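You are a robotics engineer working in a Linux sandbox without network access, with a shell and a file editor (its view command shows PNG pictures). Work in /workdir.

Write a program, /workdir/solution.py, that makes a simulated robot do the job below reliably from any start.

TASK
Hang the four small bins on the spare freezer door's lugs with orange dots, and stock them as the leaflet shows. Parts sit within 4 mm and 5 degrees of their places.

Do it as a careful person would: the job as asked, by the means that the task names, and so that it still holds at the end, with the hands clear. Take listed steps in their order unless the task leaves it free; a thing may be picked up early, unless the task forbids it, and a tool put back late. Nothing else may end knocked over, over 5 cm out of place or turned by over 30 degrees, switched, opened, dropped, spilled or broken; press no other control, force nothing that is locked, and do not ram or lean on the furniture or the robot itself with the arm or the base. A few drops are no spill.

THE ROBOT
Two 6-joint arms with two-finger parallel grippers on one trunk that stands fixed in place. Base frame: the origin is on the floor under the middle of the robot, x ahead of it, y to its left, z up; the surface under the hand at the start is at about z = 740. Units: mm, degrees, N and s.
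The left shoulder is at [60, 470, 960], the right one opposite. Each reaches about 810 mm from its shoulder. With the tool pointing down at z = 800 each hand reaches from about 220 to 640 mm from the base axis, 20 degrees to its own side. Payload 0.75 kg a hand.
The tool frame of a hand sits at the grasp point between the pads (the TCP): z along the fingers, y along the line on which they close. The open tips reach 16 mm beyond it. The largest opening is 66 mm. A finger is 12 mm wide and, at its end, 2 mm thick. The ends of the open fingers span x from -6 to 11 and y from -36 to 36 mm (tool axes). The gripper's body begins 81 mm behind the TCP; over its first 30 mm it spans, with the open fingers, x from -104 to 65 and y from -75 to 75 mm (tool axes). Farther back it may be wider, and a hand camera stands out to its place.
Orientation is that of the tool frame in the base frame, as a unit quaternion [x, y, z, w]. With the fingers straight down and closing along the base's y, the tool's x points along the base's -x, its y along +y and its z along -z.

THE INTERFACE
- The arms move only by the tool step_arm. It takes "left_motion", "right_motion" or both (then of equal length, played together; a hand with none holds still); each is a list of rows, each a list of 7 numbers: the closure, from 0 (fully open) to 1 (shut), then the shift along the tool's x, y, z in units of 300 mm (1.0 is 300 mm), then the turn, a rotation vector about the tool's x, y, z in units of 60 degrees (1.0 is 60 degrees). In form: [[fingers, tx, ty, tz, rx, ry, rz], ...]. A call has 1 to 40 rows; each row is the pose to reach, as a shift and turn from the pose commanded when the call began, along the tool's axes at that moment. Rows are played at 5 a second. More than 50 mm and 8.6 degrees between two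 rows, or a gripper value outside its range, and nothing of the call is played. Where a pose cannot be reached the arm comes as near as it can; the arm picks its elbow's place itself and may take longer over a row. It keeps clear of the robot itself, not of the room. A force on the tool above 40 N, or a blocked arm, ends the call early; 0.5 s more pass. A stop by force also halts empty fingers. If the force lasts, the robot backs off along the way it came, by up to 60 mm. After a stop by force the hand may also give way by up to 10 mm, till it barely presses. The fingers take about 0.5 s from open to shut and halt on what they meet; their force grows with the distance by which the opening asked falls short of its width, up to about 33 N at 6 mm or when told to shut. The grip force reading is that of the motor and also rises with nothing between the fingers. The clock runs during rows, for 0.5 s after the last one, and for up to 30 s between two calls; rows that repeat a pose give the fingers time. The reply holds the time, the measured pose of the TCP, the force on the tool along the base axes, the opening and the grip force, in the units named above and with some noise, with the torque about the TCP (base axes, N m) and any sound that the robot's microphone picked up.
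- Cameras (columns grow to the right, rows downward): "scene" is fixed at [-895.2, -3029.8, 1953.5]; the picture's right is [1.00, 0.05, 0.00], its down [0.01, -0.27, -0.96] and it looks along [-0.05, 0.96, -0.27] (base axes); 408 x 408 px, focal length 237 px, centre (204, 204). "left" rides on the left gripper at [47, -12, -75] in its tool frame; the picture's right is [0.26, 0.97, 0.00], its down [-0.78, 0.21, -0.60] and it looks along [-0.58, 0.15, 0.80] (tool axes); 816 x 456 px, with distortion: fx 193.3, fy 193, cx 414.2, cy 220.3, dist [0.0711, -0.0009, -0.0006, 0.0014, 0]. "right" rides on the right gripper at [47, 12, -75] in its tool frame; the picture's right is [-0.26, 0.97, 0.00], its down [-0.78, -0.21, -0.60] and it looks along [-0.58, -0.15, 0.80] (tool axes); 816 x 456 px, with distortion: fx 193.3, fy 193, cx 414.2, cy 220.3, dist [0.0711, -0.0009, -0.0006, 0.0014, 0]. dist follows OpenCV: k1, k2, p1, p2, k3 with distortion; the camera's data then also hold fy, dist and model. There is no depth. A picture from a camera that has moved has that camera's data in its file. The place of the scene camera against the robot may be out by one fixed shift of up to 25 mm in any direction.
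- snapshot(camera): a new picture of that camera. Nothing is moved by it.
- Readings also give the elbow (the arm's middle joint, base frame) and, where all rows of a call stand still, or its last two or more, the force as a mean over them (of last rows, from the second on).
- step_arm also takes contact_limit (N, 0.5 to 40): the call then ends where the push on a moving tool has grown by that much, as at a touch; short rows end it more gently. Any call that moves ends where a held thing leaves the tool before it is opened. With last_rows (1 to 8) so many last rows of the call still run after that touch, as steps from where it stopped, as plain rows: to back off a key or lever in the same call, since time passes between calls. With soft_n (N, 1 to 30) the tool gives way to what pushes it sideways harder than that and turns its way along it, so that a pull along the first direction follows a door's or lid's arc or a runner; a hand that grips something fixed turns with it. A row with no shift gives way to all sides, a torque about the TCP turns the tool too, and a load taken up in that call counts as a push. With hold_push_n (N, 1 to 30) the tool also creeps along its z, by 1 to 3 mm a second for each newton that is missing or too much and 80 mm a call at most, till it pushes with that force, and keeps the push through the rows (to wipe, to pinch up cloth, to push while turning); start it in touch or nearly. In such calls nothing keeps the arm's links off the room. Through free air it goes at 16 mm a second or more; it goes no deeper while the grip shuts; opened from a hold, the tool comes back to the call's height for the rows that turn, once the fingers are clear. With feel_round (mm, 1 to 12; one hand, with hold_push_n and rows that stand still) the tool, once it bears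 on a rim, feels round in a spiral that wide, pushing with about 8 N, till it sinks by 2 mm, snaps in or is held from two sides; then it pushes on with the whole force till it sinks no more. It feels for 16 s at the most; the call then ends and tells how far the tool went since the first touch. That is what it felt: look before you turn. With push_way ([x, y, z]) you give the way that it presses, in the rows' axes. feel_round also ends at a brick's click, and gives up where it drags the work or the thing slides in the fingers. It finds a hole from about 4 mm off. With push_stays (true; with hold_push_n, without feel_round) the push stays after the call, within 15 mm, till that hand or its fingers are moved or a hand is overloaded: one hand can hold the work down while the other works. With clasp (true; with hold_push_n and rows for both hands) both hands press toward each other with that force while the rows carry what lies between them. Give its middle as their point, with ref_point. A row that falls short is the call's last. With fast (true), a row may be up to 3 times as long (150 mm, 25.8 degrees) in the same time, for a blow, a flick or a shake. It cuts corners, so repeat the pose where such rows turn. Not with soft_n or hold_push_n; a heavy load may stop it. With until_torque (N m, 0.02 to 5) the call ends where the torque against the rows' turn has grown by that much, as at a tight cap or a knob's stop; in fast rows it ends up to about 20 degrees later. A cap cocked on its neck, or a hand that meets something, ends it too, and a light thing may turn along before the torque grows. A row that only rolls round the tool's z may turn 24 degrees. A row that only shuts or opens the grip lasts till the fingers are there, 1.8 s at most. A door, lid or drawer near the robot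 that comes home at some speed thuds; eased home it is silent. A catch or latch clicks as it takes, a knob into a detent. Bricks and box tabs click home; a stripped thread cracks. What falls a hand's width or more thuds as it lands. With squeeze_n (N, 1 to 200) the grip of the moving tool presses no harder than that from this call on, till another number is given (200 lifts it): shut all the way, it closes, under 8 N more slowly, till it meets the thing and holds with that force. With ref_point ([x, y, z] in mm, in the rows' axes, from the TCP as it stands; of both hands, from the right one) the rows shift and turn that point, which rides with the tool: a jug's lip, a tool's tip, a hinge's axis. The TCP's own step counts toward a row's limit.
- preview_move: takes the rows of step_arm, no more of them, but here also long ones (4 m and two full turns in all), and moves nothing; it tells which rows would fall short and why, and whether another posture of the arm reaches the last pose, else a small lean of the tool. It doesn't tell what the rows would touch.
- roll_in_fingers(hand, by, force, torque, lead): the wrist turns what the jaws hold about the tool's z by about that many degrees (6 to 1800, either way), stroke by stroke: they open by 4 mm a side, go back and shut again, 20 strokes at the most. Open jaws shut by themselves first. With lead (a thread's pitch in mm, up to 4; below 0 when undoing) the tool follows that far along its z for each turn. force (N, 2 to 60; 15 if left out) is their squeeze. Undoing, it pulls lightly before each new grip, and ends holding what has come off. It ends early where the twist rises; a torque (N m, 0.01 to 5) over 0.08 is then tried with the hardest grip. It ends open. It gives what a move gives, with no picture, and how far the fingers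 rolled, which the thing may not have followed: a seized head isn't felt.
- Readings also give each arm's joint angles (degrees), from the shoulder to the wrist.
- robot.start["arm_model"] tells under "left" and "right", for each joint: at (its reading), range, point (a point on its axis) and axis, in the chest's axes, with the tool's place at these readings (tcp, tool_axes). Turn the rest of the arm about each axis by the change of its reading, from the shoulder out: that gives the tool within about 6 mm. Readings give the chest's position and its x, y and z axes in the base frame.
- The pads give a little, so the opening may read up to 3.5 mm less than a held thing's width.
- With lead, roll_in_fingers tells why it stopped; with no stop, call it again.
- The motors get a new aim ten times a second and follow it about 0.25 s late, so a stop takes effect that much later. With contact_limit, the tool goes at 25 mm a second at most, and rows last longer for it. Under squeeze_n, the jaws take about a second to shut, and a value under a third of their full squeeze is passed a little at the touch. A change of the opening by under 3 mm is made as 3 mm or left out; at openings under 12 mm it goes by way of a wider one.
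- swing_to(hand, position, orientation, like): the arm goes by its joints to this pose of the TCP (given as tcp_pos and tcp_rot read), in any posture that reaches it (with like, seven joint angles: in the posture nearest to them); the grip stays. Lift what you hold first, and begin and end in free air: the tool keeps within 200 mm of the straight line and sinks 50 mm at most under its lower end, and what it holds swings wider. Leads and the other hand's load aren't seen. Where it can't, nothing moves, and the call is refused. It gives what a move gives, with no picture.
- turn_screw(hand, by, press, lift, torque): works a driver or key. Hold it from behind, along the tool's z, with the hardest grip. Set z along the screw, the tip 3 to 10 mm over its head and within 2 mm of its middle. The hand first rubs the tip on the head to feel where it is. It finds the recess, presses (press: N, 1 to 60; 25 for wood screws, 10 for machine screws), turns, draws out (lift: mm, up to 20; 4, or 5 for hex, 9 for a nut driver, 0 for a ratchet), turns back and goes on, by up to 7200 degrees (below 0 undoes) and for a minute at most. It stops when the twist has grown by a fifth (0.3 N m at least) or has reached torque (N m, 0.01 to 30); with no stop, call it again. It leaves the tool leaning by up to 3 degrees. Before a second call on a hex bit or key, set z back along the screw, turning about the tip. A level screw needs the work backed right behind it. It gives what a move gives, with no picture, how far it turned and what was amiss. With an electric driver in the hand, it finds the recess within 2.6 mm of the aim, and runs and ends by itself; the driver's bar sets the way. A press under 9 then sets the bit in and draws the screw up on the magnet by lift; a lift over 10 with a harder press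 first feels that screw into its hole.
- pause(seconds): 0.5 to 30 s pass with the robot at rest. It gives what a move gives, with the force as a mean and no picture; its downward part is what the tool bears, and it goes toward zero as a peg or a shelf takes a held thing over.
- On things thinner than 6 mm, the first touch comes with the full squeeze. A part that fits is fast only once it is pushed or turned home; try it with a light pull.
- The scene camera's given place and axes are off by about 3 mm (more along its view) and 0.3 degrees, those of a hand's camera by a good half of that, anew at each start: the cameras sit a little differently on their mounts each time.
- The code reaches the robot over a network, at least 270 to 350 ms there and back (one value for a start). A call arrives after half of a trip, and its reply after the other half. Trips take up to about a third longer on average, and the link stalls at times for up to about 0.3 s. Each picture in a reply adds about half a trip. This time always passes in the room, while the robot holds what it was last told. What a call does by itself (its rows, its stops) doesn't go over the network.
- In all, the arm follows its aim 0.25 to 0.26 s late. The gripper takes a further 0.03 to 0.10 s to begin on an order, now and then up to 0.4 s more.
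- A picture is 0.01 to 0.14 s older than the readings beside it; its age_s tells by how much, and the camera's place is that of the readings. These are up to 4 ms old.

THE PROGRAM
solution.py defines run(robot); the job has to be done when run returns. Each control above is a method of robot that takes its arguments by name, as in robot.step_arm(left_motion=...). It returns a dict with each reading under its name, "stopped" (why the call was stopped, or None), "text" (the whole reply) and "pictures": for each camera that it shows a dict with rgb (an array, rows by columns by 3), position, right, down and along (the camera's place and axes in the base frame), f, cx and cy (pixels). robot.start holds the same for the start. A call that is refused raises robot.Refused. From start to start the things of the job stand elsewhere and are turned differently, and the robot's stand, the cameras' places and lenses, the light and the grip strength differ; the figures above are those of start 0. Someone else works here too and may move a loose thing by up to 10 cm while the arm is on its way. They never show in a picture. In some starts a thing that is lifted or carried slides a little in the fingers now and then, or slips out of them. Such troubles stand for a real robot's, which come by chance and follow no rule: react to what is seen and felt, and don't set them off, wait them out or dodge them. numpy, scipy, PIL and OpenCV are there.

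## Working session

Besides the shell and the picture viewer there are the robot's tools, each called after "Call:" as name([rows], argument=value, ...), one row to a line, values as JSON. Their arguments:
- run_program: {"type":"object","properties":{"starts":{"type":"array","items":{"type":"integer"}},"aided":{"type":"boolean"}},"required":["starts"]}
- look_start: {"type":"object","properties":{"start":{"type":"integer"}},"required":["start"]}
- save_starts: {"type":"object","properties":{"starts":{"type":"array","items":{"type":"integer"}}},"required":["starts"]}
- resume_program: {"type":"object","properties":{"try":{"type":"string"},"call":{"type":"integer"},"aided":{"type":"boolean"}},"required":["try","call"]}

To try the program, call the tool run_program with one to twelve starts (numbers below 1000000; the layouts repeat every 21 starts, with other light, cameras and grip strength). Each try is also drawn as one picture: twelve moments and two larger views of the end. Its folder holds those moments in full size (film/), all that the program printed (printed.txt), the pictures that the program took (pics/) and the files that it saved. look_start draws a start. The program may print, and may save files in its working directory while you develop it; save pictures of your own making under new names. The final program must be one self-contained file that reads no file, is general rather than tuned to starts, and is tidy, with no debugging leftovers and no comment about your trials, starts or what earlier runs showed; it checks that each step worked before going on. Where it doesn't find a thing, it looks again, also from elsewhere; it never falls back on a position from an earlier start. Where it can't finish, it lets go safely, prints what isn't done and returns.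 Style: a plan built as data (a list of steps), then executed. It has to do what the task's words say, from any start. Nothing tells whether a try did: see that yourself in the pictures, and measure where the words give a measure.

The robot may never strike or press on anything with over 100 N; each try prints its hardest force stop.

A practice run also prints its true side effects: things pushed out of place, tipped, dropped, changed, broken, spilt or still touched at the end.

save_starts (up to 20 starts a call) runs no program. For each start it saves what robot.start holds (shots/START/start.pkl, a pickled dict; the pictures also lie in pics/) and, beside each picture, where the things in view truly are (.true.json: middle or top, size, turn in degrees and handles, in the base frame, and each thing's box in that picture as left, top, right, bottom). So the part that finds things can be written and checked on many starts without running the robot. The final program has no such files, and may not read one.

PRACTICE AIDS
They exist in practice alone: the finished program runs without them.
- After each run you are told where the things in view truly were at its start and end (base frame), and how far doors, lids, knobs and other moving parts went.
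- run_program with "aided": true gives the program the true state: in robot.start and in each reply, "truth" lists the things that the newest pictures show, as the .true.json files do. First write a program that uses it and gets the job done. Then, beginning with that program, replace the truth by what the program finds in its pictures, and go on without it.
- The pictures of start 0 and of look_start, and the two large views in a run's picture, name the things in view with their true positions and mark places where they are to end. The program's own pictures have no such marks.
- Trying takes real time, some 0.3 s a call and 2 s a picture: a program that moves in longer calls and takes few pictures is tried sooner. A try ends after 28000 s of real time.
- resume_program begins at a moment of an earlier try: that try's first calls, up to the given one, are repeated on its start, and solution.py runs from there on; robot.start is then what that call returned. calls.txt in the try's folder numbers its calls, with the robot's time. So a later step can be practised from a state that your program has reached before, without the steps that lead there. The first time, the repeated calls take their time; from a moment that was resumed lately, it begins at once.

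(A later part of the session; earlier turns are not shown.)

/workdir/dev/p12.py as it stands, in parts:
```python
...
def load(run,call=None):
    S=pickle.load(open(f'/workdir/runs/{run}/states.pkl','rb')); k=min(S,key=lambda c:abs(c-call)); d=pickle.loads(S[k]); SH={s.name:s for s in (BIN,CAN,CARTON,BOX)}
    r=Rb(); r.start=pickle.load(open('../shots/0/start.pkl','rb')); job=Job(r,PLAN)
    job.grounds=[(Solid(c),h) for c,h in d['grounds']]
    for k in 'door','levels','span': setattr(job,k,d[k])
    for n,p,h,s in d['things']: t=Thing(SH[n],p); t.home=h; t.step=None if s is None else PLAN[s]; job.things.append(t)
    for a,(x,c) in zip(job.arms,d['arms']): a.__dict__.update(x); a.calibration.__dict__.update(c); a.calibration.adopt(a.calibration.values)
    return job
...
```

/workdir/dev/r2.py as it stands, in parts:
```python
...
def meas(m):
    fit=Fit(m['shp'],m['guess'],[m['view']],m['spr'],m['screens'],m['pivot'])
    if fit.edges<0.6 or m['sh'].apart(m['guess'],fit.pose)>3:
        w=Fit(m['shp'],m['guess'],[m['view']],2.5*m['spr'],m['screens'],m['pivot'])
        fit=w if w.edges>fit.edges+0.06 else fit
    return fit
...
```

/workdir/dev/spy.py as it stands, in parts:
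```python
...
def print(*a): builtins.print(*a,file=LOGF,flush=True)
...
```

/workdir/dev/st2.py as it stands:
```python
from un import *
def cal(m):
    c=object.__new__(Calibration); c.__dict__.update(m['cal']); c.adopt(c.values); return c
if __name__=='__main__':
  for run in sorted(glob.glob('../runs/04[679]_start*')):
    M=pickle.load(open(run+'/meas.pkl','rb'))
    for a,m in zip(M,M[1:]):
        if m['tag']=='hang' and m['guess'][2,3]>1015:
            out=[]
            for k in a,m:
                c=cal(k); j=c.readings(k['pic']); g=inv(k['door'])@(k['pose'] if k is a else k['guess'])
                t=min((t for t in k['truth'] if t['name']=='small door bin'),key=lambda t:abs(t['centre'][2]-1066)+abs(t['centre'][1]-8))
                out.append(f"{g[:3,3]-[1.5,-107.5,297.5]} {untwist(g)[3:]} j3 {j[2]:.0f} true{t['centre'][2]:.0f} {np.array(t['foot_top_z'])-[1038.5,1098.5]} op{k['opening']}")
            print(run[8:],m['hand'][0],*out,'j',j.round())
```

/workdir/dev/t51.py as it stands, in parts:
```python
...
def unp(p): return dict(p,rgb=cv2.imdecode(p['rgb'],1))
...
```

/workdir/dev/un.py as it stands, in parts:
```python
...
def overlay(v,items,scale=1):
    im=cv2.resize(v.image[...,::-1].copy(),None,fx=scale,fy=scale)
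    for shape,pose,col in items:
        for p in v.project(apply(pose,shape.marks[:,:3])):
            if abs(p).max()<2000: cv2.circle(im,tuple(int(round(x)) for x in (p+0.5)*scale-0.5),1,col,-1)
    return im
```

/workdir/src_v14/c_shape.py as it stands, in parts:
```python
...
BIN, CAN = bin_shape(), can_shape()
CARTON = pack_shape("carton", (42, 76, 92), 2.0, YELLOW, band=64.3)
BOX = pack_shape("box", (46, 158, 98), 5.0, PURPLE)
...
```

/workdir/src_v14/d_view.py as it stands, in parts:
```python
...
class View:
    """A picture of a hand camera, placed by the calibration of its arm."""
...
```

```bash
cd /workdir/dev; cat > t52.py <<'E'
import pickle,collections,numpy as np
np.set_printoptions(suppress=True,precision=1,linewidth=200)
R=pickle.load(open('t51.pkl','rb'))
G=collections.defaultdict(list)
for run,n,tag,hand,k,cam,err,e,seen,op in R:
    if e>0.5 and seen>25: G[k,hand[0],tag,tuple((cam/[40,60,40]).round().astype(int).tolist())].append(np.r_[cam,err[:2],e,seen])
for key,v in sorted(G.items()):
    v=np.array(v)
    if len(v)>=9: print(*key[:3],len(v),v[:,:3].mean(0).round(),'err',v[:,3:5].mean(0),v[:,3:5].std(0),'max',np.hypot(*v[:,3:5].T).max().round(1),f'e{v[:,5].mean():.2f} n{v[:,6].mean():.0f}')
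E
python3 t52.py
```

```text
-1 l check 22 [-110. -104.  152.] err [1.2 1.1] [0.6 0.5] max 3.1 e0.72 n55
-1 l check 31 [-87.  83. 120.] err [-0.4  0.2] [0.6 0.4] max 2.2 e0.87 n76
-1 l check 10 [-24.  45. 202.] err [-0.2 -0. ] [0.5 0.5] max 1.1 e0.72 n50
-1 l reach_for 24 [-106. -103.  151.] err [1.1 1.1] [0.7 0.6] max 3.3 e0.72 n51
-1 l reach_for 10 [-24.  45. 197.] err [-0.2  0.1] [0.6 0.7] max 1.6 e0.72 n51
-1 l shove 119 [ -70. -110.  110.] err [-0.8 -0.2] [0.5 0.5] max 2.0 e0.64 n33
-1 l shove 9 [-29. -47. 182.] err [ 0.2 -0.6] [0.1 0.2] max 0.9 e0.64 n29
-1 r shove 17 [ -53. -216.  157.] err [-0.2  0. ] [0.5 0.3] max 1.2 e0.67 n49
0 l carry 28 [-126.    3.  184.] err [0.4 0. ] [0.5 0.5] max 1.7 e0.84 n59
0 l check 13 [-106.  -93.   47.] err [-1.  -0.1] [0.5 0.5] max 2.2 e0.65 n55
0 l check 15 [-106.  -89.   49.] err [-0.7  0.4] [0.9 0.9] max 2.3 e0.64 n55
0 l check 26 [-86.  25. 120.] err [-0.2 -0.5] [0.8 0.6] max 2.4 e0.85 n76
0 l reach_for 10 [-25.  -4. 199.] err [0.3 0.2] [0.6 0.5] max 1.3 e0.83 n36
0 l set_down 93 [-66.   2.  84.] err [-0.4 -0.4] [0.7 0.5] max 2.1 e0.67 n63
0 l shove 24 [ -33. -103.  178.] err [0.2 1.7] [0.2 0.7] max 3.0 e0.70 n66
0 l shove 14 [ -29. -104.  182.] err [0.5 0.5] [0.3 0.5] max 1.3 e0.67 n67
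1 l check 11 [-106. -132.   50.] err [-0.   1.1] [1.1 2. ] max 5.5 e0.57 n37
1 l check 10 [-112.  -84.   52.] err [-0.1  0.3] [0.9 1.1] max 3.4 e0.62 n54
1 l check 17 [-86. -33. 120.] err [-0.5  0.4] [0.7 0.4] max 2.6 e0.68 n32
1 l check 14 [-86. -26. 118.] err [-0.7  0.2] [0.7 0.2] max 2.1 e0.78 n34
1 l check 9 [-42. -14. 199.] err [-0.7  0.9] [0.2 0.6] max 1.9 e0.77 n49
1 l reach_for 9 [-41. -13. 196.] err [-0.1  1. ] [0.5 0.4] max 1.7 e0.76 n49
1 l set_down 13 [ -65. -128.   37.] err [-0.2 -0. ] [0.4 1. ] max 3.4 e0.66 n27
```

```bash
cd /workdir/dev; sed -n '/# stand the left carton/,/# hang the upper left/p' ../runs/054_start22/log.txt | grep -v "settle\|route\|TEXT" | sed 's/ c0\.[0-9]*//; s/ dyaw/ dy/; s/  */ /g' | cut -c1-140 | head -120; grep -c "sits badly" ../runs/0{46,47,49,54}*/log.txt ../runs/050*/printed.txt | sed 's/.*runs.//' | tr '\n' ' '
```

```text
# stand the left carton in the lower right bin t610 call257
 move right v10.4 from[ 484. -243.] hd-66 tcp[-0. 6. 81.] z[ 0. 0.2 -1. ] x[-0. -1. -0.2]
 261 pick true[ 484. -243. 790.] yaw-66 tilt0/0 err[-0.4 0.1 0.4] dy0.6 tilt0.0 e0.87 n58 op62.1 d0.3
 263 pick true[ 484. -243. 790.] yaw-66 tilt0/0 err[-0.7 0.1 0. ] dy0.7 tilt0.1 e0.91 n52 op62.1 d0.5
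 269 pick true[ 483. -244. 812.] yaw-65 tilt0/0 err[-1.2 1.1 0.8] dy-0.2 tilt0.7 e0.84 n42 op40.0 d0.7
 272 carry true[416. -38. 818.] yaw0 tilt1/1 err[-0.8 0.6 0.8] dy0.0 tilt0.3 e0.80 n43 op40.0 d0.3
 278 check true[415. -37. 790.] yaw0 tilt0/0 err[-0.9 1. 0.1] dy-0.0 tilt0.0 e0.88 n58 op63.8 d1.7
 move left v-7.2 from[414. -36.] hd-0 tcp[ -4. -13. 96.] z[ 0.2 -0.3 -0.9] x[ 0.1 0.9 -0.3]
 283 pick true[415. -37. 790.] yaw0 tilt0/0 err[-1.3 0.2 0.4] dy0.1 tilt0.0 e0.93 n65 op65.5 d1.0
 285 pick true[415. -37. 790.] yaw0 tilt0/0 err[-1.1 0.3 0.2] dy0.1 tilt0.0 e0.89 n57 op65.5 d0.3
 289 pick true[417. -35. 811.] yaw0 tilt6/5 err[-0.8 -0.1 1. ] dy-0.0 tilt5.7 e0.86 n46 op41.2 d5.8
To stand the left carton in the lower right bin: the carton sits badly in the fingers.
 292 clear_hands true[417. -34. 826.] yaw-1 tilt6/4 err[-1.1 0.6 0.6] dy0.5 tilt6.1 e0.84 n47 op41.2 d0.3
 300 check true[415. -37. 790.] yaw-1 tilt0/0 err[-1.3 0.4 0.1] dy0.5 tilt0.0 e0.95 n60 op64.4 d1.4
 find 7 views 10 things 11s
 move left v-7.2 from[415. -36.] hd-1 tcp[ -4. -13. 96.] z[ 0.2 -0.3 -0.9] x[ 0.1 0.9 -0.3]
 322 pick true[415. -37. 790.] yaw-1 tilt0/0 err[-1. 0.5 0.3] dy0.6 tilt0.0 e0.94 n61 op66.1 d0.9
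 324 pick true[415. -37. 790.] yaw-1 tilt0/0 err[-1. 0.7 0.1] dy0.6 tilt0.0 e0.91 n57 op66.1 d0.2
 328 pick true[415. -34. 809.] yaw-1 tilt3/2 err[-1.2 0.2 0.4] dy0.6 tilt3.3 e0.81 n50 op42.0 d3.6
To stand the left carton in the lower right bin: the carton sits badly in the fingers.
 331 clear_hands true[415. -35. 825.] yaw-1 tilt3/2 err[-1.5 0.8 0.6] dy0.5 tilt3.4 e0.80 n50 op42.0 d0.2
 338 check true[416. -39. 790.] yaw-20 tilt0/0 err[-0.4 -0.1 0.1] dy-0.0 tilt0.0 e0.92 n63 op63.8 d1.7
 find 7 views 10 things 8s
 move left v-7.4 from[417. -39.] hd-20 tcp[ -4. -13. 96.] z[ 0.2 -0.3 -0.9] x[ 0.1 0.9 -0.3]
 359 pick true[416. -39. 790.] yaw-20 tilt0/0 err[-0.6 -0.3 0.2] dy0.1 tilt0.0 e0.92 n63 op65.8 d1.4
 362 pick true[416. -39. 790.] yaw-20 tilt0/0 err[-0.3 -0.1 -0.1] dy0.3 tilt0.1 e0.88 n57 op65.8 d0.5
 367 pick true[419. -40. 810.] yaw-20 tilt4/3 err[-1.4 1. 0.8] dy0.8 tilt3.1 e0.78 n49 op41.8 d3.2
 370 carry true[559. 49. 959.] yaw-1 tilt26/9 err[-1.5 1. 0.4] dy0.9 tilt25.9 e0.77 n48 op41.8 d1.1
 377 set_down true[617. 51. 898.] yaw-1 tilt18/10 err[-1.6 0.9 0.7] dy1.4 tilt18.7 e0.88 n47 op41.8 d0.4
 381 set_down true[617. 51. 890.] yaw-1 tilt17/9 err[-1.2 0. 0.2] dy0.9 tilt17.8 e0.86 n46 op41.8 d0.4
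 down true[617. 51. 890.] yaw-1 tilt17/9 err[-1.2 0. 0.2] dy0.9 tilt17.8 j3 26
 WATCH 384 carton [634. 51. 887.] 89.0 2 17
 open true[634. 51. 887.] yaw-1 tilt2/2 err[-16.9 -0.4 4. ] dy1.0 tilt17.9 j3 26
 386 check true[634. 51. 887.] yaw-1 tilt2/2 err[-0.3 0.1 0.1] dy0.3 tilt2.1 e0.80 n136 op63.8 d1.4
 shove left v-9.1 cost13.3 z [ 0.8 -0.1 -0.6] x [-0.6 0.1 -0.8] stroke [-2.1 0. -1.8]
 390 reach_for true[634. 51. 887.] yaw-1 tilt2/2 err[0.1 0.1 0.9] dy-0.1 tilt2.1 e0.76 n100 op66.1 d1.0
 397 shove true[633. 52. 887.] yaw-1 tilt2/2 err[ 0.4 -0.2 0.7] dy0.5 tilt2.0 e0.70 n62 op0.0 d1.2
 399 shove true[633. 52. 886.] yaw0 tilt2/1 err[ 0.5 -0.2 0.8] dy-0.6 tilt2.4 e0.68 n66 op0.0 d0.9
 401 shove true[632. 52. 887.] yaw0 tilt2/1 err[0.1 0.4 0.1] dy-0.0 tilt2.3 e0.72 n66 op0.0 d1.5
 403 shove true[632. 52. 886.] yaw0 tilt2/1 err[ 0.5 -0.3 0.6] dy-0.2 tilt2.2 e0.72 n62 op0.0 d1.0
 405 shove true[629. 53. 886.] yaw0 tilt2/1 err[0.4 0.2 0.9] dy0.3 tilt2.4 e0.75 n64 op0.0 d3.5
 407 shove true[629. 53. 886.] yaw0 tilt2/1 err[ 0.5 -0.2 0.7] dy0.4 tilt2.0 e0.71 n60 op0.0 d0.5
 409 shove true[628. 53. 887.] yaw0 tilt2/1 err[-0.3 0. 0.7] dy0.6 tilt2.1 e0.63 n62 op0.0 d2.0
 413 check true[628. 53. 887.] yaw0 tilt2/1 err[0.1 0.2 0.5] dy0.4 tilt2.1 e0.78 n78 op66.1 d0.7
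# stand the right carton in the lower right bin t1019 call413
 move right v11.1 from[ 399. -233.] hd3 tcp[-0. -2. 80.] z[ 0. 0. -1.] x[-0. -1. -0.]
 417 pick true[ 399. -233. 790.] yaw3 tilt0/0 err[-0.5 1.1 0.2] dy0.1 tilt0.0 e0.82 n58 op61.8 d1.6
 419 pick true[ 399. -233. 790.] yaw3 tilt0/0 err[-0.5 0.3 0.1] dy0.1 tilt0.2 e0.81 n55 op61.8 d0.8
 422 pick true[ 398. -233. 814.] yaw3 tilt0/0 err[-0.1 -0. 0.7] dy-0.1 tilt0.2 e0.75 n45 op40.0 d1.2
 425 carry true[ 413. -110. 820.] yaw0 tilt1/1 err[-0.6 0.3 0.4] dy0.1 tilt1.1 e0.72 n45 op40.0 d0.9
 433 check true[ 416. -108. 790.] yaw0 tilt0/0 err[-0.4 0.9 0.2] dy-0.2 tilt0.0 e0.86 n58 op63.8 d2.6
 move left v-6.9 from[ 416. -107.] hd-0 tcp[-4. 14. 96.] z[ 0.2 -0.7 -0.7] x[ 0.2 0.7 -0.7]
 438 pick true[ 416. -108. 790.] yaw0 tilt0/0 err[-0.6 -0.6 0.3] dy-0.1 tilt0.0 e0.93 n94 op66.1 d1.5
 441 pick true[ 416. -108. 790.] yaw0 tilt0/0 err[-0.6 -0.4 -0.1] dy-0.0 tilt0.1 e0.88 n50 op66.1 d0.4
 448 pick true[ 418. -110. 818.] yaw0 tilt4/4 err[-0.5 -0.1 0.6] dy-0.2 tilt4.5 e0.88 n43 op41.8 d4.4
To stand the right carton in the lower right bin: the carton sits badly in the fingers.
 451 clear_hands true[ 419. -111. 835.] yaw0 tilt4/4 err[-1.4 0.3 0.6] dy-0.5 tilt4.5 e0.90 n43 op41.8 d0.3
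 459 check true[ 414. -111. 790.] yaw0 tilt0/0 err[-0.4 0.4 0.4] dy0.0 tilt0.0 e0.91 n87 op63.8 d1.5
 find 7 views 10 things 9s
 move left v-6.9 from[ 414. -110.] hd-0 tcp[-4. 14. 96.] z[ 0.2 -0.7 -0.7] x[ 0.2 0.7 -0.7]
 481 pick true[ 414. -111. 790.] yaw0 tilt0/0 err[-0.6 0.6 0.4] dy0.0 tilt0.0 e0.93 n90 op65.0 d1.0
 485 pick true[ 414. -111. 790.] yaw0 tilt0/0 err[-0.4 0.5 -0.3] dy1.2 tilt0.1 e0.75 n50 op65.0 d1.2
 492 pick true[ 415. -111. 814.] yaw0 tilt4/3 err[-0.9 0.5 -0.2] dy-0.4 tilt4.3 e0.90 n43 op41.8 d4.0
To stand the right carton in the lower right bin: the carton sits badly in the fingers.
 495 clear_hands true[ 416. -112. 831.] yaw0 tilt4/4 err[-1.1 0.2 0. ] dy-0.2 tilt4.4 e0.88 n43 op41.8 d0.1
 505 check true[ 414. -110. 790.] yaw0 tilt0/0 err[-0.7 1.3 0.9] dy0.7 tilt0.0 e0.86 n91 op63.8 d1.8
 find 7 views 10 things 11s
 move left v-6.9 from[ 414. -109.] hd-0 tcp[-4. 14. 96.] z[ 0.2 -0.7 -0.7] x[ 0.2 0.7 -0.7]
 526 pick true[ 414. -110. 790.] yaw0 tilt0/0 err[-0.2 0.5 0.4] dy0.1 tilt0.0 e0.91 n92 op65.8 d0.6
 529 pick true[ 414. -110. 790.] yaw0 tilt0/0 err[-0.5 0.4 0.3] dy1.0 tilt0.1 e0.86 n53 op65.8 d0.8
 537 pick true[ 414. -110. 812.] yaw0 tilt3/2 err[-0.9 0.2 -0. ] dy0.7 tilt3.3 e0.88 n44 op42.0 d3.7
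 540 carry true[558. -33. 959.] yaw-1 tilt26/10 err[-0.6 0.2 0.4] dy1.0 tilt26.0 e0.92 n43 op42.0 d0.7
 548 set_down true[614. -33. 897.] yaw-1 tilt19/9 err[-0.2 -0.5 1.3] dy1.1 tilt19.6 e0.87 n31 op42.0 d0.6
 558 set_down true[617. -33. 890.] yaw-1 tilt19/9 err[ 0.2 -0.7 0.3] dy1.0 tilt20.1 e0.85 n31 op41.5 d1.8
 566 set_down true[617. -30. 898.] yaw0 tilt23/11 err[-0.7 -0.9 0.5] dy-0.1 tilt22.9 e0.76 n30 op40.9 d3.7
To stand the right carton in the lower right bin: the carton sits badly in the fingers.
 570 clear_hands true[560. -33. 995.] yaw-1 tilt30/11 err[-1.5 -0. 0.5] dy0.5 tilt30.8 e0.88 n44 op40.9 d0.5
 578 check true[415. -37. 790.] yaw-1 tilt0/0 err[-0.7 0.2 0.6] dy0.4 tilt0.0 e0.97 n91 op63.8 d1.0
 find 7 views 10 things 8s
 move left v-7.3 from[415. -37.] hd-1 tcp[-4. 14. 96.] z[ 0.2 -0.7 -0.7] x[ 0.2 0.7 -0.7]
 599 pick true[415. -37. 790.] yaw-1 tilt0/0 err[-0.7 -0.1 0.3] dy0.3 tilt0.0 e0.94 n92 op65.8 d1.0
 601 pick true[415. -37. 790.] yaw-1 tilt0/0 err[-1.1 0.1 0.3] dy0.2 tilt0.0 e0.93 n52 op65.8 d0.5
 607 pick true[416. -38. 812.] yaw-1 tilt3/3 err[-1.3 1.2 0. ] dy0.0 tilt3.1 e0.89 n43 op41.8 d3.0
 610 carry true[558. -33. 962.] yaw0 tilt26/9 err[-0.5 -0.1 0.9] dy0.4 tilt26.7 e0.88 n44 op41.8 d1.0
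 614 set_down true[615. -33. 896.] yaw0 tilt19/10 err[-0.3 -0.7 0.9] dy0.4 tilt19.9 e0.89 n32 op41.8 d0.4
 619 set_down true[615. -32. 889.] yaw-1 tilt18/9 err[ 0.2 -0.1 1.2] dy1.1 tilt18.6 e0.85 n31 op41.8 d0.6
 down true[615. -32. 890.] yaw-1 tilt18/9 err[ 0.2 -0.1 0.2] dy1.1 tilt18.6 j3 28
 open true[621. -33. 889.] yaw-1 tilt11/6 err[-5.1 0.6 1.7] dy0.9 tilt18.8 j3 27
 624 check true[631. -33. 887.] yaw-1 tilt2/2 err[-0.1 -0.1 0.5] dy0.4 tilt2.1 e0.81 n113 op63.8 d3.4
 624 check-nb true[628. 53. 887.] yaw0 tilt2/1 err[0.1 0.2 0. ] dy0.4 tilt1.5 FAILED op63.8 
 shove right v-10.6 cost14.5 z [ 0.8 0.1 -0.5] x [-0.5 -0.1 -0.9] stroke [-1.4 0. -1.2]
 629 reach_for true[631. -33. 887.] yaw-1 tilt2/2 err[0.3 0.3 0.4] dy0.3 tilt2.5 e0.82 n106 op66.1 d1.0
 636 shove true[631. -33. 887.] yaw-1 tilt2/1 err[3. 1. 1.] dy0.1 tilt2.1 e0.63 n71 op0.0 d3.0
 638 shove true[631. -33. 887.] yaw-1 tilt2/1 err[2.6 1.1 0.8] dy0.3 tilt2.4 e0.67 n71 op0.0 d0.9
 640 shove true[631. -33. 886.] yaw-1 tilt2/1 err[2. 0.8 1.2] dy0.1 tilt2.7 e0.70 n71 op0.0 d1.2
 642 shove true[631. -33. 886.] yaw-1 tilt2/2 err[1.9 0.6 0.8] dy0.0 tilt3.1 e0.70 n70 op0.0 d1.6
 644 shove true[630. -33. 886.] yaw-1 tilt2/2 err[ 2.9 -0. 0. ] dy-0.0 tilt2.7 e0.63 n74 op0.0 d1.2
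 646 shove true[630. -33. 886.] yaw-1 tilt2/2 err[ 2.7 -0.2 -0. ] dy-0.0 tilt2.6 e0.66 n72 op0.0 d1.1
 648 shove true[628. -34. 886.] yaw-2 tilt2/2 err[2.6 0.5 0.1] dy0.1 tilt2.4 e0.63 n72 op0.0 d2.2
 650 shove true[628. -33. 886.] yaw-2 tilt2/2 err[3.2 0. 0. ] dy0.0 tilt2.4 e0.60 n74 op0.0 d1.3
 654 check true[628. -33. 887.] yaw-2 tilt2/1 err[-0.2 -0.2 0.6] dy-0.0 tilt2.5 e0.82 n104 op65.8 d3.6
 654 check-nb true[627. 53. 887.] yaw0 tilt2/1 err[ 0.1 -0.1 0.6] dy1.1 tilt2.5 e0.79 n64 op65.8 d1.2
# hang the upper left bin t1633 call654
046_start10/log.txt:0 046_start13/log.txt:0 046_start18/log.txt:1 046_start19/log.txt:0 046_start2/log.txt:0 046_start6/log.txt:0 047_start21/log.txt:1 047_start22/log.txt:0 047_start23/log.txt:1 047_start24/log.txt:0 047_start25/log.txt:0 047_start26/log.txt:0 047_start27/log.txt:0 047_start28/log.txt:0 047_start29/log.txt:0 047_start30/log.txt:0 047_start31/log.txt:0 047_start38/log.txt:0 049_start32/log.txt:0 049_start33/log.txt:0 049_start34/log.txt:0 049_start35/log.txt:0 049_start36/log.txt:0 049_start37/log.txt:0 049_start39/log.txt:0 049_start40/log.txt:0 049_start43/log.txt:1 049_start45/log.txt:0 049_start46/log.txt:0 049_start47/log.txt:1 054_start18/log.txt:1 054_start20/log.txt:1 054_start22/log.txt:5 054_start24/log.txt:0 054_start25/log.txt:1 054_start49/log.txt:0 054_start50/log.txt:0 054_start52/log.txt:0 050_start20/printed.txt:0 050_start42/printed.txt:4 050_start44/printed.txt:1 050_start48/printed.txt:1 050_start49/printed.txt:0 050_start50/printed.txt:0 050_start51/printed.txt:1 050_start52/printed.txt:0 050_start53/printed.txt:0 050_start54/printed.txt:0 050_start55/printed.txt:0 050_start56/printed.txt:0 
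```

```bash
cd /workdir/dev; for s in 22 25 50; do echo == $s; grep -B7 -A12 "the bin is not where" ../runs/054_start$s/log.txt | grep -v "route\|TEXT" | sed 's/ c0\.[0-9]*//; s/ dyaw/ dy/; s/  */ /g' | cut -c1-140; done; grep -h " hang " ../runs/054*/log.txt | grep -v "^#\|^To" | awk '{print}' | sed 's/ c0\.[0-9]*//; s/ dyaw/ dy/; s/  */ /g' | grep " 106[0-9]\.\| 107[0-9]\.\| 105[0-9]\."
```

```text
== 22
 693 hang true[ 602. 224. 1022.] yaw0 tilt0/1 err[-0.1 1.5 -1. ] dy-0.3 tilt0.1 e0.66 n85 op2.3 d0.4
 696 hang true[ 623. 222. 1023.] yaw0 tilt0/1 err[-0.8 1. -0.4] dy-0.0 tilt0.6 e0.61 n87 op2.3 d0.7
 703 check true[ 628. 222. 1002.] yaw0 tilt0/0 err[-0.8 1.4 -0.7] dy0.4 tilt0.5 e0.75 n129 op12.2 d0.5
# hang the upper right bin t1757 call703
 move left v7.2 from[397. 451.] hd0 tcp[-13. -87. 57.] z[ 0.3 0. -1. ] x[1. 0. 0.3]
 WATCH 706 bin [417. 393. 774.] -90.0 0 61
 706 pick true[417. 393. 774.] yaw0 tilt0/0 err[-20.1 57.5 0.6] dy0.1 tilt0.0 FAILED op24.1 
To hang the upper right bin: the bin is not where it should be.
 find 7 views 10 things 6s
 move left v4.3 from[417. 393.] hd-0 tcp[-11. 87. 57.] z[ 0.3 0. -1. ] x[-1. 0. -0.3]
 730 pick true[417. 393. 774.] yaw0 tilt0/0 err[ 0.8 1.1 -0.8] dy-0.3 tilt0.0 e0.86 n278 op24.1 d2.4
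 736 pick true[417. 393. 774.] yaw0 tilt0/0 err[ 0.1 -0.1 -1. ] dy-0.4 tilt0.0 e0.79 n49 op2.3 d1.4
 738 pick true[415. 394. 797.] yaw0 tilt1/2 err[ 0.6 -0.4 -1.7] dy0.0 tilt1.5 e0.75 n52 op2.3 d1.2
 741 carry true[412. -84. 803.] yaw0 tilt1/2 err[ 0.8 -1. -0.9] dy-0.1 tilt0.3 e0.84 n52 op2.3 d0.2
 748 check true[414. -88. 774.] yaw0 tilt0/0 err[ 0.7 0.6 -1.1] dy-0.0 tilt0.0 e0.83 n144 op18.3 d2.1
 move left v-11.1 from[415. -87.] hd-0 tcp[-11. 87. 65.] z[ 0.9 0. -0.5] x[-0.5 0. -0.9]
 753 pick true[414. -88. 774.] yaw0 tilt0/0 err[ 0.9 0.7 -0.9] dy0.3 tilt0.0 e0.70 n180 op24.4 d0.3
 757 pick true[414. -88. 774.] yaw0 tilt0/0 err[ 0.8 0.7 -0.7] dy0.1 tilt0.0 e0.77 n41 op2.3 d0.2
 759 pick true[415. -86. 794.] yaw0 tilt1/4 err[-1.5 0.5 -0.5] dy-0.3 tilt1.1 e0.84 n40 op2.3 d1.0
 762 carry true[ 578. 8. 1068.] yaw1 tilt1/2 err[ 0. 0.4 -0.1] dy-0.9 tilt0.5 e0.88 n41 op2.3 d1.5
== 25
 74 hang true[603. 221. 840.] yaw0 tilt2/3 err[-0.9 0.8 1.9] dy0.3 tilt1.4 e0.64 n52 op2.2 d1.4
 77 hang true[623. 224. 842.] yaw0 tilt3/4 err[-0.8 0.3 0.9] dy0.2 tilt1.6 e0.63 n56 op2.2 d1.7
 84 check true[628. 223. 822.] yaw0 tilt1/0 err[-0.4 -0.4 -0.1] dy0.4 tilt0.3 e0.58 n129 op12.3 d1.3
# hang the lower right bin t214 call84
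 move left v-12.3 from[397. 239.] hd0 tcp[-18. 87. 61.] z[ 0.6 0. -0.8] x[0.8 0. 0.6]
 WATCH 87 bin [488. 226. 774.] -90.0 0 91
 87 pick true[488. 226. 774.] yaw0 tilt0/0 err[-90.5 13. 0.5] dy0.1 tilt0.0 FAILED op24.4 
To hang the lower right bin: the bin is not where it should be.
 find 7 views 10 things 12s
 move left v-7.2 from[488. 226.] hd0 tcp[-17. 87. 61.] z[ 0.7 0. -0.7] x[0.7 0. 0.7]
 108 pick true[488. 226. 774.] yaw0 tilt0/0 err[ 0.1 0.3 -0.5] dy0.3 tilt0.0 e0.79 n134 op23.9 d1.8
 settle 0 tries miss 1.9 [-1.6 1.1 0.9] bias [ 0. -0.1 0.1 0.2 0.1 0. ]
 settle 3 tries miss 1.0 [0.1 0.6 1.1] bias [ 0.1 -0. -0. 0.1 0.1 -0.2]
 114 pick true[487. 226. 774.] yaw0 tilt0/0 err[ 1.1 0.1 -0.4] dy0.3 tilt0.1 e0.67 n85 op2.2 d0.3
 116 pick true[487. 227. 797.] yaw0 tilt1/4 err[ 0.3 -0. -0.2] dy0.3 tilt1.5 e0.70 n83 op2.2 d0.2
 119 carry true[575. 8. 887.] yaw0 tilt0/0 err[ 1.1 0.3 -0. ] dy0.1 tilt0.7 e0.70 n81 op2.2 d0.5
 settle 3 tries miss 0.7 [-0.5 -0.7 0.5] bias [-0. -0.1 0.2 -0. -0.3 0.2]
 126 hang true[601. 10. 886.] yaw0 tilt1/2 err[ 0.3 0.7 -0.4] dy-0.2 tilt0.3 e0.74 n80 op2.2 d0.2
 130 hang true[621. 9. 886.] yaw0 tilt1/2 err[ 0.7 -0. 0.4] dy0.0 tilt0.6 e0.73 n76 op2.2 d0.5
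 OPENING 133 push 2.2 2.4
== 50
 515 hang true[ 624. 222. 1023.] yaw0 tilt3/6 err[-0.8 0.7 0.5] dy-0.1 tilt1.5 e0.63 n61 op2.2 d1.2
 settle 3 tries miss 0.5 [-0. -0.5 0.7] bias [-0. -0. -0.1 0.1 0.1 -0.1]
 525 check true[ 628. 222. 1002.] yaw0 tilt1/2 err[-0.2 1.3 -0.9] dy-0.1 tilt1.2 e0.74 n144 op12.1 d1.2
# hang the upper right bin t1256 call525
 move left v7.2 from[387. 423.] hd1 tcp[-12. -87. 61.] z[ 0.6 0. -0.8] x[-0.8 0. -0.6]
 WATCH 531 bin [433. 386. 774.] -89.0 0 59
 531 pick true[433. 386. 774.] yaw1 tilt0/0 err[-45.9 37.2 0.2] dy0.4 tilt0.0 FAILED op24.2 
To hang the upper right bin: the bin is not where it should be.
 find 7 views 10 things 5s
 move left v3.6 from[432. 386.] hd1 tcp[-11. 87. 57.] z[ 0.3 0. -1. ] x[-1. 0. -0.3]
 554 pick true[433. 386. 774.] yaw1 tilt0/0 err[-0.7 1.3 -0.2] dy-0.2 tilt0.0 e0.79 n303 op24.0 d1.1
 560 pick true[433. 387. 774.] yaw1 tilt0/0 err[-1.1 0.2 0.3] dy0.8 tilt0.3 e0.71 n58 op2.2 d0.9
 562 pick true[432. 388. 800.] yaw1 tilt1/2 err[-1.1 -0.1 -0.3] dy0.7 tilt0.6 e0.72 n58 op2.2 d1.0
 565 carry true[ 414. -104. 804.] yaw-1 tilt1/4 err[-0.2 0.6 -1.3] dy0.6 tilt1.5 e0.82 n60 op2.2 d1.6
 572 check true[ 416. -104. 774.] yaw0 tilt0/0 err[-0.3 0.2 -0.3] dy-0.2 tilt0.0 e0.79 n150 op18.3 d1.1
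 move left v-9.7 from[ 416. -104.] hd-0 tcp[-11. 87. 65.] z[ 0.9 0. -0.5] x[-0.5 0. -0.9]
 577 pick true[ 416. -104. 774.] yaw0 tilt0/0 err[-0.7 0.6 -0. ] dy0.2 tilt0.0 e0.75 n193 op24.2 d0.6
 settle 1 tries miss 1.6 [0.7 1.4 0.7] bias [ 0.1 0.3 -0.2 0.1 0.5 0.1]
 581 pick true[ 416. -104. 774.] yaw0 tilt0/0 err[ 0. 0.7 -0.1] dy0.8 tilt0.1 e0.71 c-0.01 n50 op2.2 d0.8
 583 pick true[ 417. -102. 797.] yaw1 tilt1/3 err[-0.3 0.7 -1.5] dy0.4 tilt1.4 e0.71 c-0.00 n53 op2.2 d1.5
 592 hang true[ 600. 11. 1070.] yaw-1 tilt1/1 err[ 1.8 -0.2 0.4] dy0.8 tilt0.5 e0.75 n56 op2.2 d0.4
 597 hang true[ 622. 8. 1068.] yaw-1 tilt1/2 err[ 1.6 -0.4 -0.2] dy1.0 tilt0.4 e0.77 n56 op2.2 d0.2
 587 hang true[ 601. 11. 1067.] yaw0 tilt1/3 err[ 0.9 -0.4 -1. ] dy0.0 tilt0.3 e0.75 n51 op2.2 d0.8
 591 hang true[ 621. 8. 1069.] yaw0 tilt1/2 err[ 0.8 -0.2 -1.3] dy0.2 tilt0.3 e0.74 n51 op2.2 d0.2
 766 hang true[ 600. 10. 1063.] yaw0 tilt1/3 err[ 0.6 0. -0.2] dy-0.4 tilt0.5 e0.86 n41 op2.3 d0.6
 770 hang true[ 621. 8. 1062.] yaw0 tilt1/4 err[0.7 0.3 0.5] dy-0.4 tilt0.4 e0.86 n41 op2.3 d0.2
 603 hang true[ 602. 10. 1068.] yaw0 tilt0/1 err[ 1.3 -0.2 0.5] dy0.0 tilt0.3 e0.76 n41 op2.3 d0.3
 607 hang true[ 621. 8. 1067.] yaw0 tilt1/2 err[1.3 0.5 0.1] dy-0.0 tilt0.1 e0.76 n41 op2.3 d0.2
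 562 hang true[ 602. 10. 1067.] yaw0 tilt0/1 err[ 0.1 -0.3 -0. ] dy0.4 tilt0.0 e0.78 n45 op2.2 d0.3
 565 hang true[ 623. 10. 1068.] yaw0 tilt1/1 err[ 1. -0.1 0.3] dy0.4 tilt0.1 e0.80 n46 op2.2 d1.0
 505 hang true[ 601. 9. 1069.] yaw-1 tilt1/2 err[1. 1.1 0.6] dy0.5 tilt0.4 e0.74 n54 op2.3 d0.3
 513 hang true[ 622. 7. 1065.] yaw0 tilt2/3 err[1.6 1.7 0.9] dy-0.1 tilt0.1 e0.73 n54 op2.3 d0.3
 592 hang true[ 597. 9. 1060.] yaw-2 tilt7/11 err[3.2 0.2 4.2] dy1.6 tilt0.6 e0.69 n61 op2.2 d0.8
 596 hang true[ 619. 9. 1065.] yaw-1 tilt7/10 err[4.5 0.5 4.2] dy1.4 tilt1.0 e0.72 n60 op2.2 d1.0
 628 hang true[ 598. 7. 1068.] yaw0 tilt2/6 err[ 1.8 0.5 -2.8] dy0.3 tilt0.8 e0.76 n52 op2.2 d1.4
 631 hang true[ 621. 7. 1069.] yaw0 tilt3/5 err[ 0.4 0.5 -3.4] dy0.4 tilt0.5 e0.72 n53 op2.2 d0.4
 656 hang true[ 599. 7. 1070.] yaw0 tilt1/2 err[ 1.2 1.2 -0.7] dy0.1 tilt0.2 e0.70 n55 op2.2 d0.3
 661 hang true[ 620. 8. 1067.] yaw0 tilt1/2 err[ 1.2 0.7 -0.3] dy0.3 tilt0.3 e0.76 n51 op2.2 d0.3
 572 hang true[ 599. 60. 1068.] yaw-1 tilt1/2 err[0.4 1. 0.2] dy0.5 tilt0.3 e0.77 n90 op2.2 d0.4
 577 hang true[ 623. 58. 1067.] yaw0 tilt0/2 err[0.1 0.7 0.2] dy-0.0 tilt0.4 e0.74 n86 op2.2 d0.4
```

```bash
cd /workdir/dev; grep -l " 592 hang true\[ 597" ../runs/054*/log.txt; f=$(grep -l " 592 hang true\[ 597" ../runs/054*/log.txt); grep -B16 -A6 " 592 hang true\[ 597" $f | grep -v "route\|TEXT" | sed 's/ c0\.[0-9]*//; s/ dyaw/ dy/; s/  */ /g' | cut -c1-140; cat > t53.py <<'E'
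from t51 import *
run=sys.argv[1]; ns=[int(a) for a in sys.argv[2:]]
M=pickle.load(open(f'../runs/{run}/meas.pkl','rb')); ims=[]
SH={s.name:s for s in (BIN,CAN,CARTON,BOX)}
for m in M:
    if m['n'] in ns and '-nb' not in m['tag']:
        v=View(unp(m['pic']),cal(m),m['opening']); ims.append(overlay(v,[(SH[m['shape']],m['pose'],(0,0,255))]))
while len(ims)%2: ims.append(0*ims[0])
cv2.imwrite('../pics/m.png',np.vstack([np.hstack(ims[k:k+2]) for k in range(0,len(ims),2)]))
E
```

```text
../runs/054_start50/log.txt
 531 pick true[433. 386. 774.] yaw1 tilt0/0 err[-45.9 37.2 0.2] dy0.4 tilt0.0 FAILED op24.2 
To hang the upper right bin: the bin is not where it should be.
 find 7 views 10 things 5s
 move left v3.6 from[432. 386.] hd1 tcp[-11. 87. 57.] z[ 0.3 0. -1. ] x[-1. 0. -0.3]
 554 pick true[433. 386. 774.] yaw1 tilt0/0 err[-0.7 1.3 -0.2] dy-0.2 tilt0.0 e0.79 n303 op24.0 d1.1
 560 pick true[433. 387. 774.] yaw1 tilt0/0 err[-1.1 0.2 0.3] dy0.8 tilt0.3 e0.71 n58 op2.2 d0.9
 562 pick true[432. 388. 800.] yaw1 tilt1/2 err[-1.1 -0.1 -0.3] dy0.7 tilt0.6 e0.72 n58 op2.2 d1.0
 565 carry true[ 414. -104. 804.] yaw-1 tilt1/4 err[-0.2 0.6 -1.3] dy0.6 tilt1.5 e0.82 n60 op2.2 d1.6
 572 check true[ 416. -104. 774.] yaw0 tilt0/0 err[-0.3 0.2 -0.3] dy-0.2 tilt0.0 e0.79 n150 op18.3 d1.1
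 move left v-9.7 from[ 416. -104.] hd-0 tcp[-11. 87. 65.] z[ 0.9 0. -0.5] x[-0.5 0. -0.9]
 577 pick true[ 416. -104. 774.] yaw0 tilt0/0 err[-0.7 0.6 -0. ] dy0.2 tilt0.0 e0.75 n193 op24.2 d0.6
 settle 1 tries miss 1.6 [0.7 1.4 0.7] bias [ 0.1 0.3 -0.2 0.1 0.5 0.1]
 581 pick true[ 416. -104. 774.] yaw0 tilt0/0 err[ 0. 0.7 -0.1] dy0.8 tilt0.1 e0.71 c-0.01 n50 op2.2 d0.8
 583 pick true[ 417. -102. 797.] yaw1 tilt1/3 err[-0.3 0.7 -1.5] dy0.4 tilt1.4 e0.71 c-0.00 n53 op2.2 d1.5
 586 carry true[ 575. 9. 1062.] yaw-1 tilt2/7 err[4.7 0.8 3.9] dy1.5 tilt6.9 e0.70 n66 op2.2 d6.6
 588 carry true[ 573. 9. 1064.] yaw-2 tilt7/9 err[3.7 0.3 4.4] dy1.6 tilt0.2 e0.72 n59 op2.2 d1.3
 592 hang true[ 597. 9. 1060.] yaw-2 tilt7/11 err[3.2 0.2 4.2] dy1.6 tilt0.6 e0.69 n61 op2.2 d0.8
 596 hang true[ 619. 9. 1065.] yaw-1 tilt7/10 err[4.5 0.5 4.2] dy1.4 tilt1.0 e0.72 n60 op2.2 d1.0
 settle 6 tries miss 1.9 [-0.3 -0.2 4.6] bias [ 0.1 -0.1 -0.4 0. 0.5 0.3]
 609 check true[ 624. 8. 1053.] yaw-2 tilt4/15 err[-0.8 2.2 0.2] dy1.8 tilt3.5 e0.66 n108 op12.3 d8.6
 move right v-14.6 from[624. 9.] hd-0 tcp[-11. -87. 65.] z[ 0.9 0. -0.5] x[-0.5 0. -0.9]
 615 pick true[ 624. 8. 1053.] yaw-2 tilt4/15 err[ 0. 0.3 -0.6] dy1.3 tilt4.3 e0.71 n187 op12.1 d2.2
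 settle 0 tries miss 1.9 [-0.2 1.3 4.1] bias [-0. -0.1 0.4 -0.1 -0.2 0.2]
```

```bash
cd /workdir/dev; python3 t53.py 054_start50 581 583 586 588 596 609; grep -A28 " 609 check" ../runs/054_start50/log.txt | grep -v "route\|TEXT" | sed 's/ c0\.[0-9]*//; s/ dyaw/ dy/; s/  */ /g' | cut -c1-140
```

```text
 609 check true[ 624. 8. 1053.] yaw-2 tilt4/15 err[-0.8 2.2 0.2] dy1.8 tilt3.5 e0.66 n108 op12.3 d8.6
 move right v-14.6 from[624. 9.] hd-0 tcp[-11. -87. 65.] z[ 0.9 0. -0.5] x[-0.5 0. -0.9]
 615 pick true[ 624. 8. 1053.] yaw-2 tilt4/15 err[ 0. 0.3 -0.6] dy1.3 tilt4.3 e0.71 n187 op12.1 d2.2
 settle 0 tries miss 1.9 [-0.2 1.3 4.1] bias [-0. -0.1 0.4 -0.1 -0.2 0.2]
 620 pick true[ 624. 8. 1053.] yaw-2 tilt4/15 err[ 1.1 0.2 -0.8] dy1.2 tilt4.5 e0.77 n51 op2.2 d1.1
 622 pick true[ 621. 8. 1062.] yaw-2 tilt4/15 err[ 1.2 0.3 -2.4] dy1.1 tilt3.8 e0.74 n52 op2.2 d3.0
 628 hang true[ 598. 7. 1068.] yaw0 tilt2/6 err[ 1.8 0.5 -2.8] dy0.3 tilt0.8 e0.76 n52 op2.2 d1.4
 631 hang true[ 621. 7. 1069.] yaw0 tilt3/5 err[ 0.4 0.5 -3.4] dy0.4 tilt0.5 e0.72 n53 op2.2 d0.4
 639 check true[ 627. 10. 1052.] yaw0 tilt2/3 err[-1.4 -0.4 -0.3] dy-1.4 tilt2.3 e0.73 n117 op12.3 d6.1
 move right v-17.0 from[627. 9.] hd-1 tcp[-11. -87. 65.] z[ 0.9 0. -0.5] x[-0.5 0. -0.9]
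 644 pick true[ 627. 10. 1052.] yaw0 tilt2/3 err[ 0.2 -0.7 -0.2] dy-0.7 tilt2.7 e0.73 n189 op12.3 d1.7
 settle 1 tries miss 1.5 [-0.2 1.5 0.4] bias [ 0. -0.2 0.5 -0.1 -0.2 0.2]
 648 pick true[ 627. 9. 1052.] yaw0 tilt2/4 err[ 1.6 0.8 -0.4] dy-0.5 tilt2.7 e0.75 n53 op2.2 d1.5
 650 pick true[ 626. 7. 1067.] yaw0 tilt3/10 err[ 2.2 1.4 -0.2] dy-0.5 tilt3.8 e0.77 n53 op2.2 d0.9
 656 hang true[ 599. 7. 1070.] yaw0 tilt1/2 err[ 1.2 1.2 -0.7] dy0.1 tilt0.2 e0.70 n55 op2.2 d0.3
 661 hang true[ 620. 8. 1067.] yaw0 tilt1/2 err[ 1.2 0.7 -0.3] dy0.3 tilt0.3 e0.76 n51 op2.2 d0.3
 669 check true[ 627. 8. 1047.] yaw0 tilt2/3 err[-0.2 -0.9 -1.1] dy-0.6 tilt1.9 e0.78 n116 op12.3 d1.9
# stand the box in the upper left bin t1601 call669
 move left v1.7 from[499. -35.] hd2 tcp[ -3. -1. 101.] z[ 0.2 -0.5 -0.9] x[ 0.1 0.9 -0.5]
 673 pick true[499. -35. 793.] yaw2 tilt0/0 err[-1.8 2. 0.9] dy-0.1 tilt0.0 e0.90 n85 op66.0 d2.7
 676 pick true[499. -35. 793.] yaw2 tilt0/0 err[-1.6 0.7 0.3] dy0.1 tilt0.1 e0.96 n82 op66.0 d1.5
 680 pick true[500. -36. 818.] yaw2 tilt1/2 err[-2.1 0.3 0.5] dy-0.1 tilt0.4 e0.92 n71 op45.5 d1.2
 683 carry true[ 562. 223. 1098.] yaw0 tilt21/10 err[-1.5 -0.2 0.1] dy0.2 tilt20.1 e0.90 n71 op45.5 d0.5
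 688 set_down true[ 617. 223. 1038.] yaw-1 tilt16/10 err[-2.3 -0.3 0.4] dy0.7 tilt14.5 e0.91 n71 op45.5 d0.5
 settle 4 tries miss 0.7 [0.4 0.2 0. ] bias [ 0.1 -0.3 0.4 -0.2 -0.1 -0.1]
 696 set_down true[ 616. 224. 1028.] yaw-1 tilt14/9 err[-1.1 0. 0. ] dy0.3 tilt14.2 e0.89 n72 op45.5 d1.5
 down true[ 616. 224. 1028.] yaw-1 tilt14/9 err[-1.1 0. 0. ] dy0.3 tilt14.2 j3 54
 WATCH 699 box [ 627. 224. 1025.] -91.0 2 11
 open true[ 627. 224. 1025.] yaw-1 tilt2/1 err[-10.7 0. 3.1] dy0.4 tilt14.4 j3 54
```

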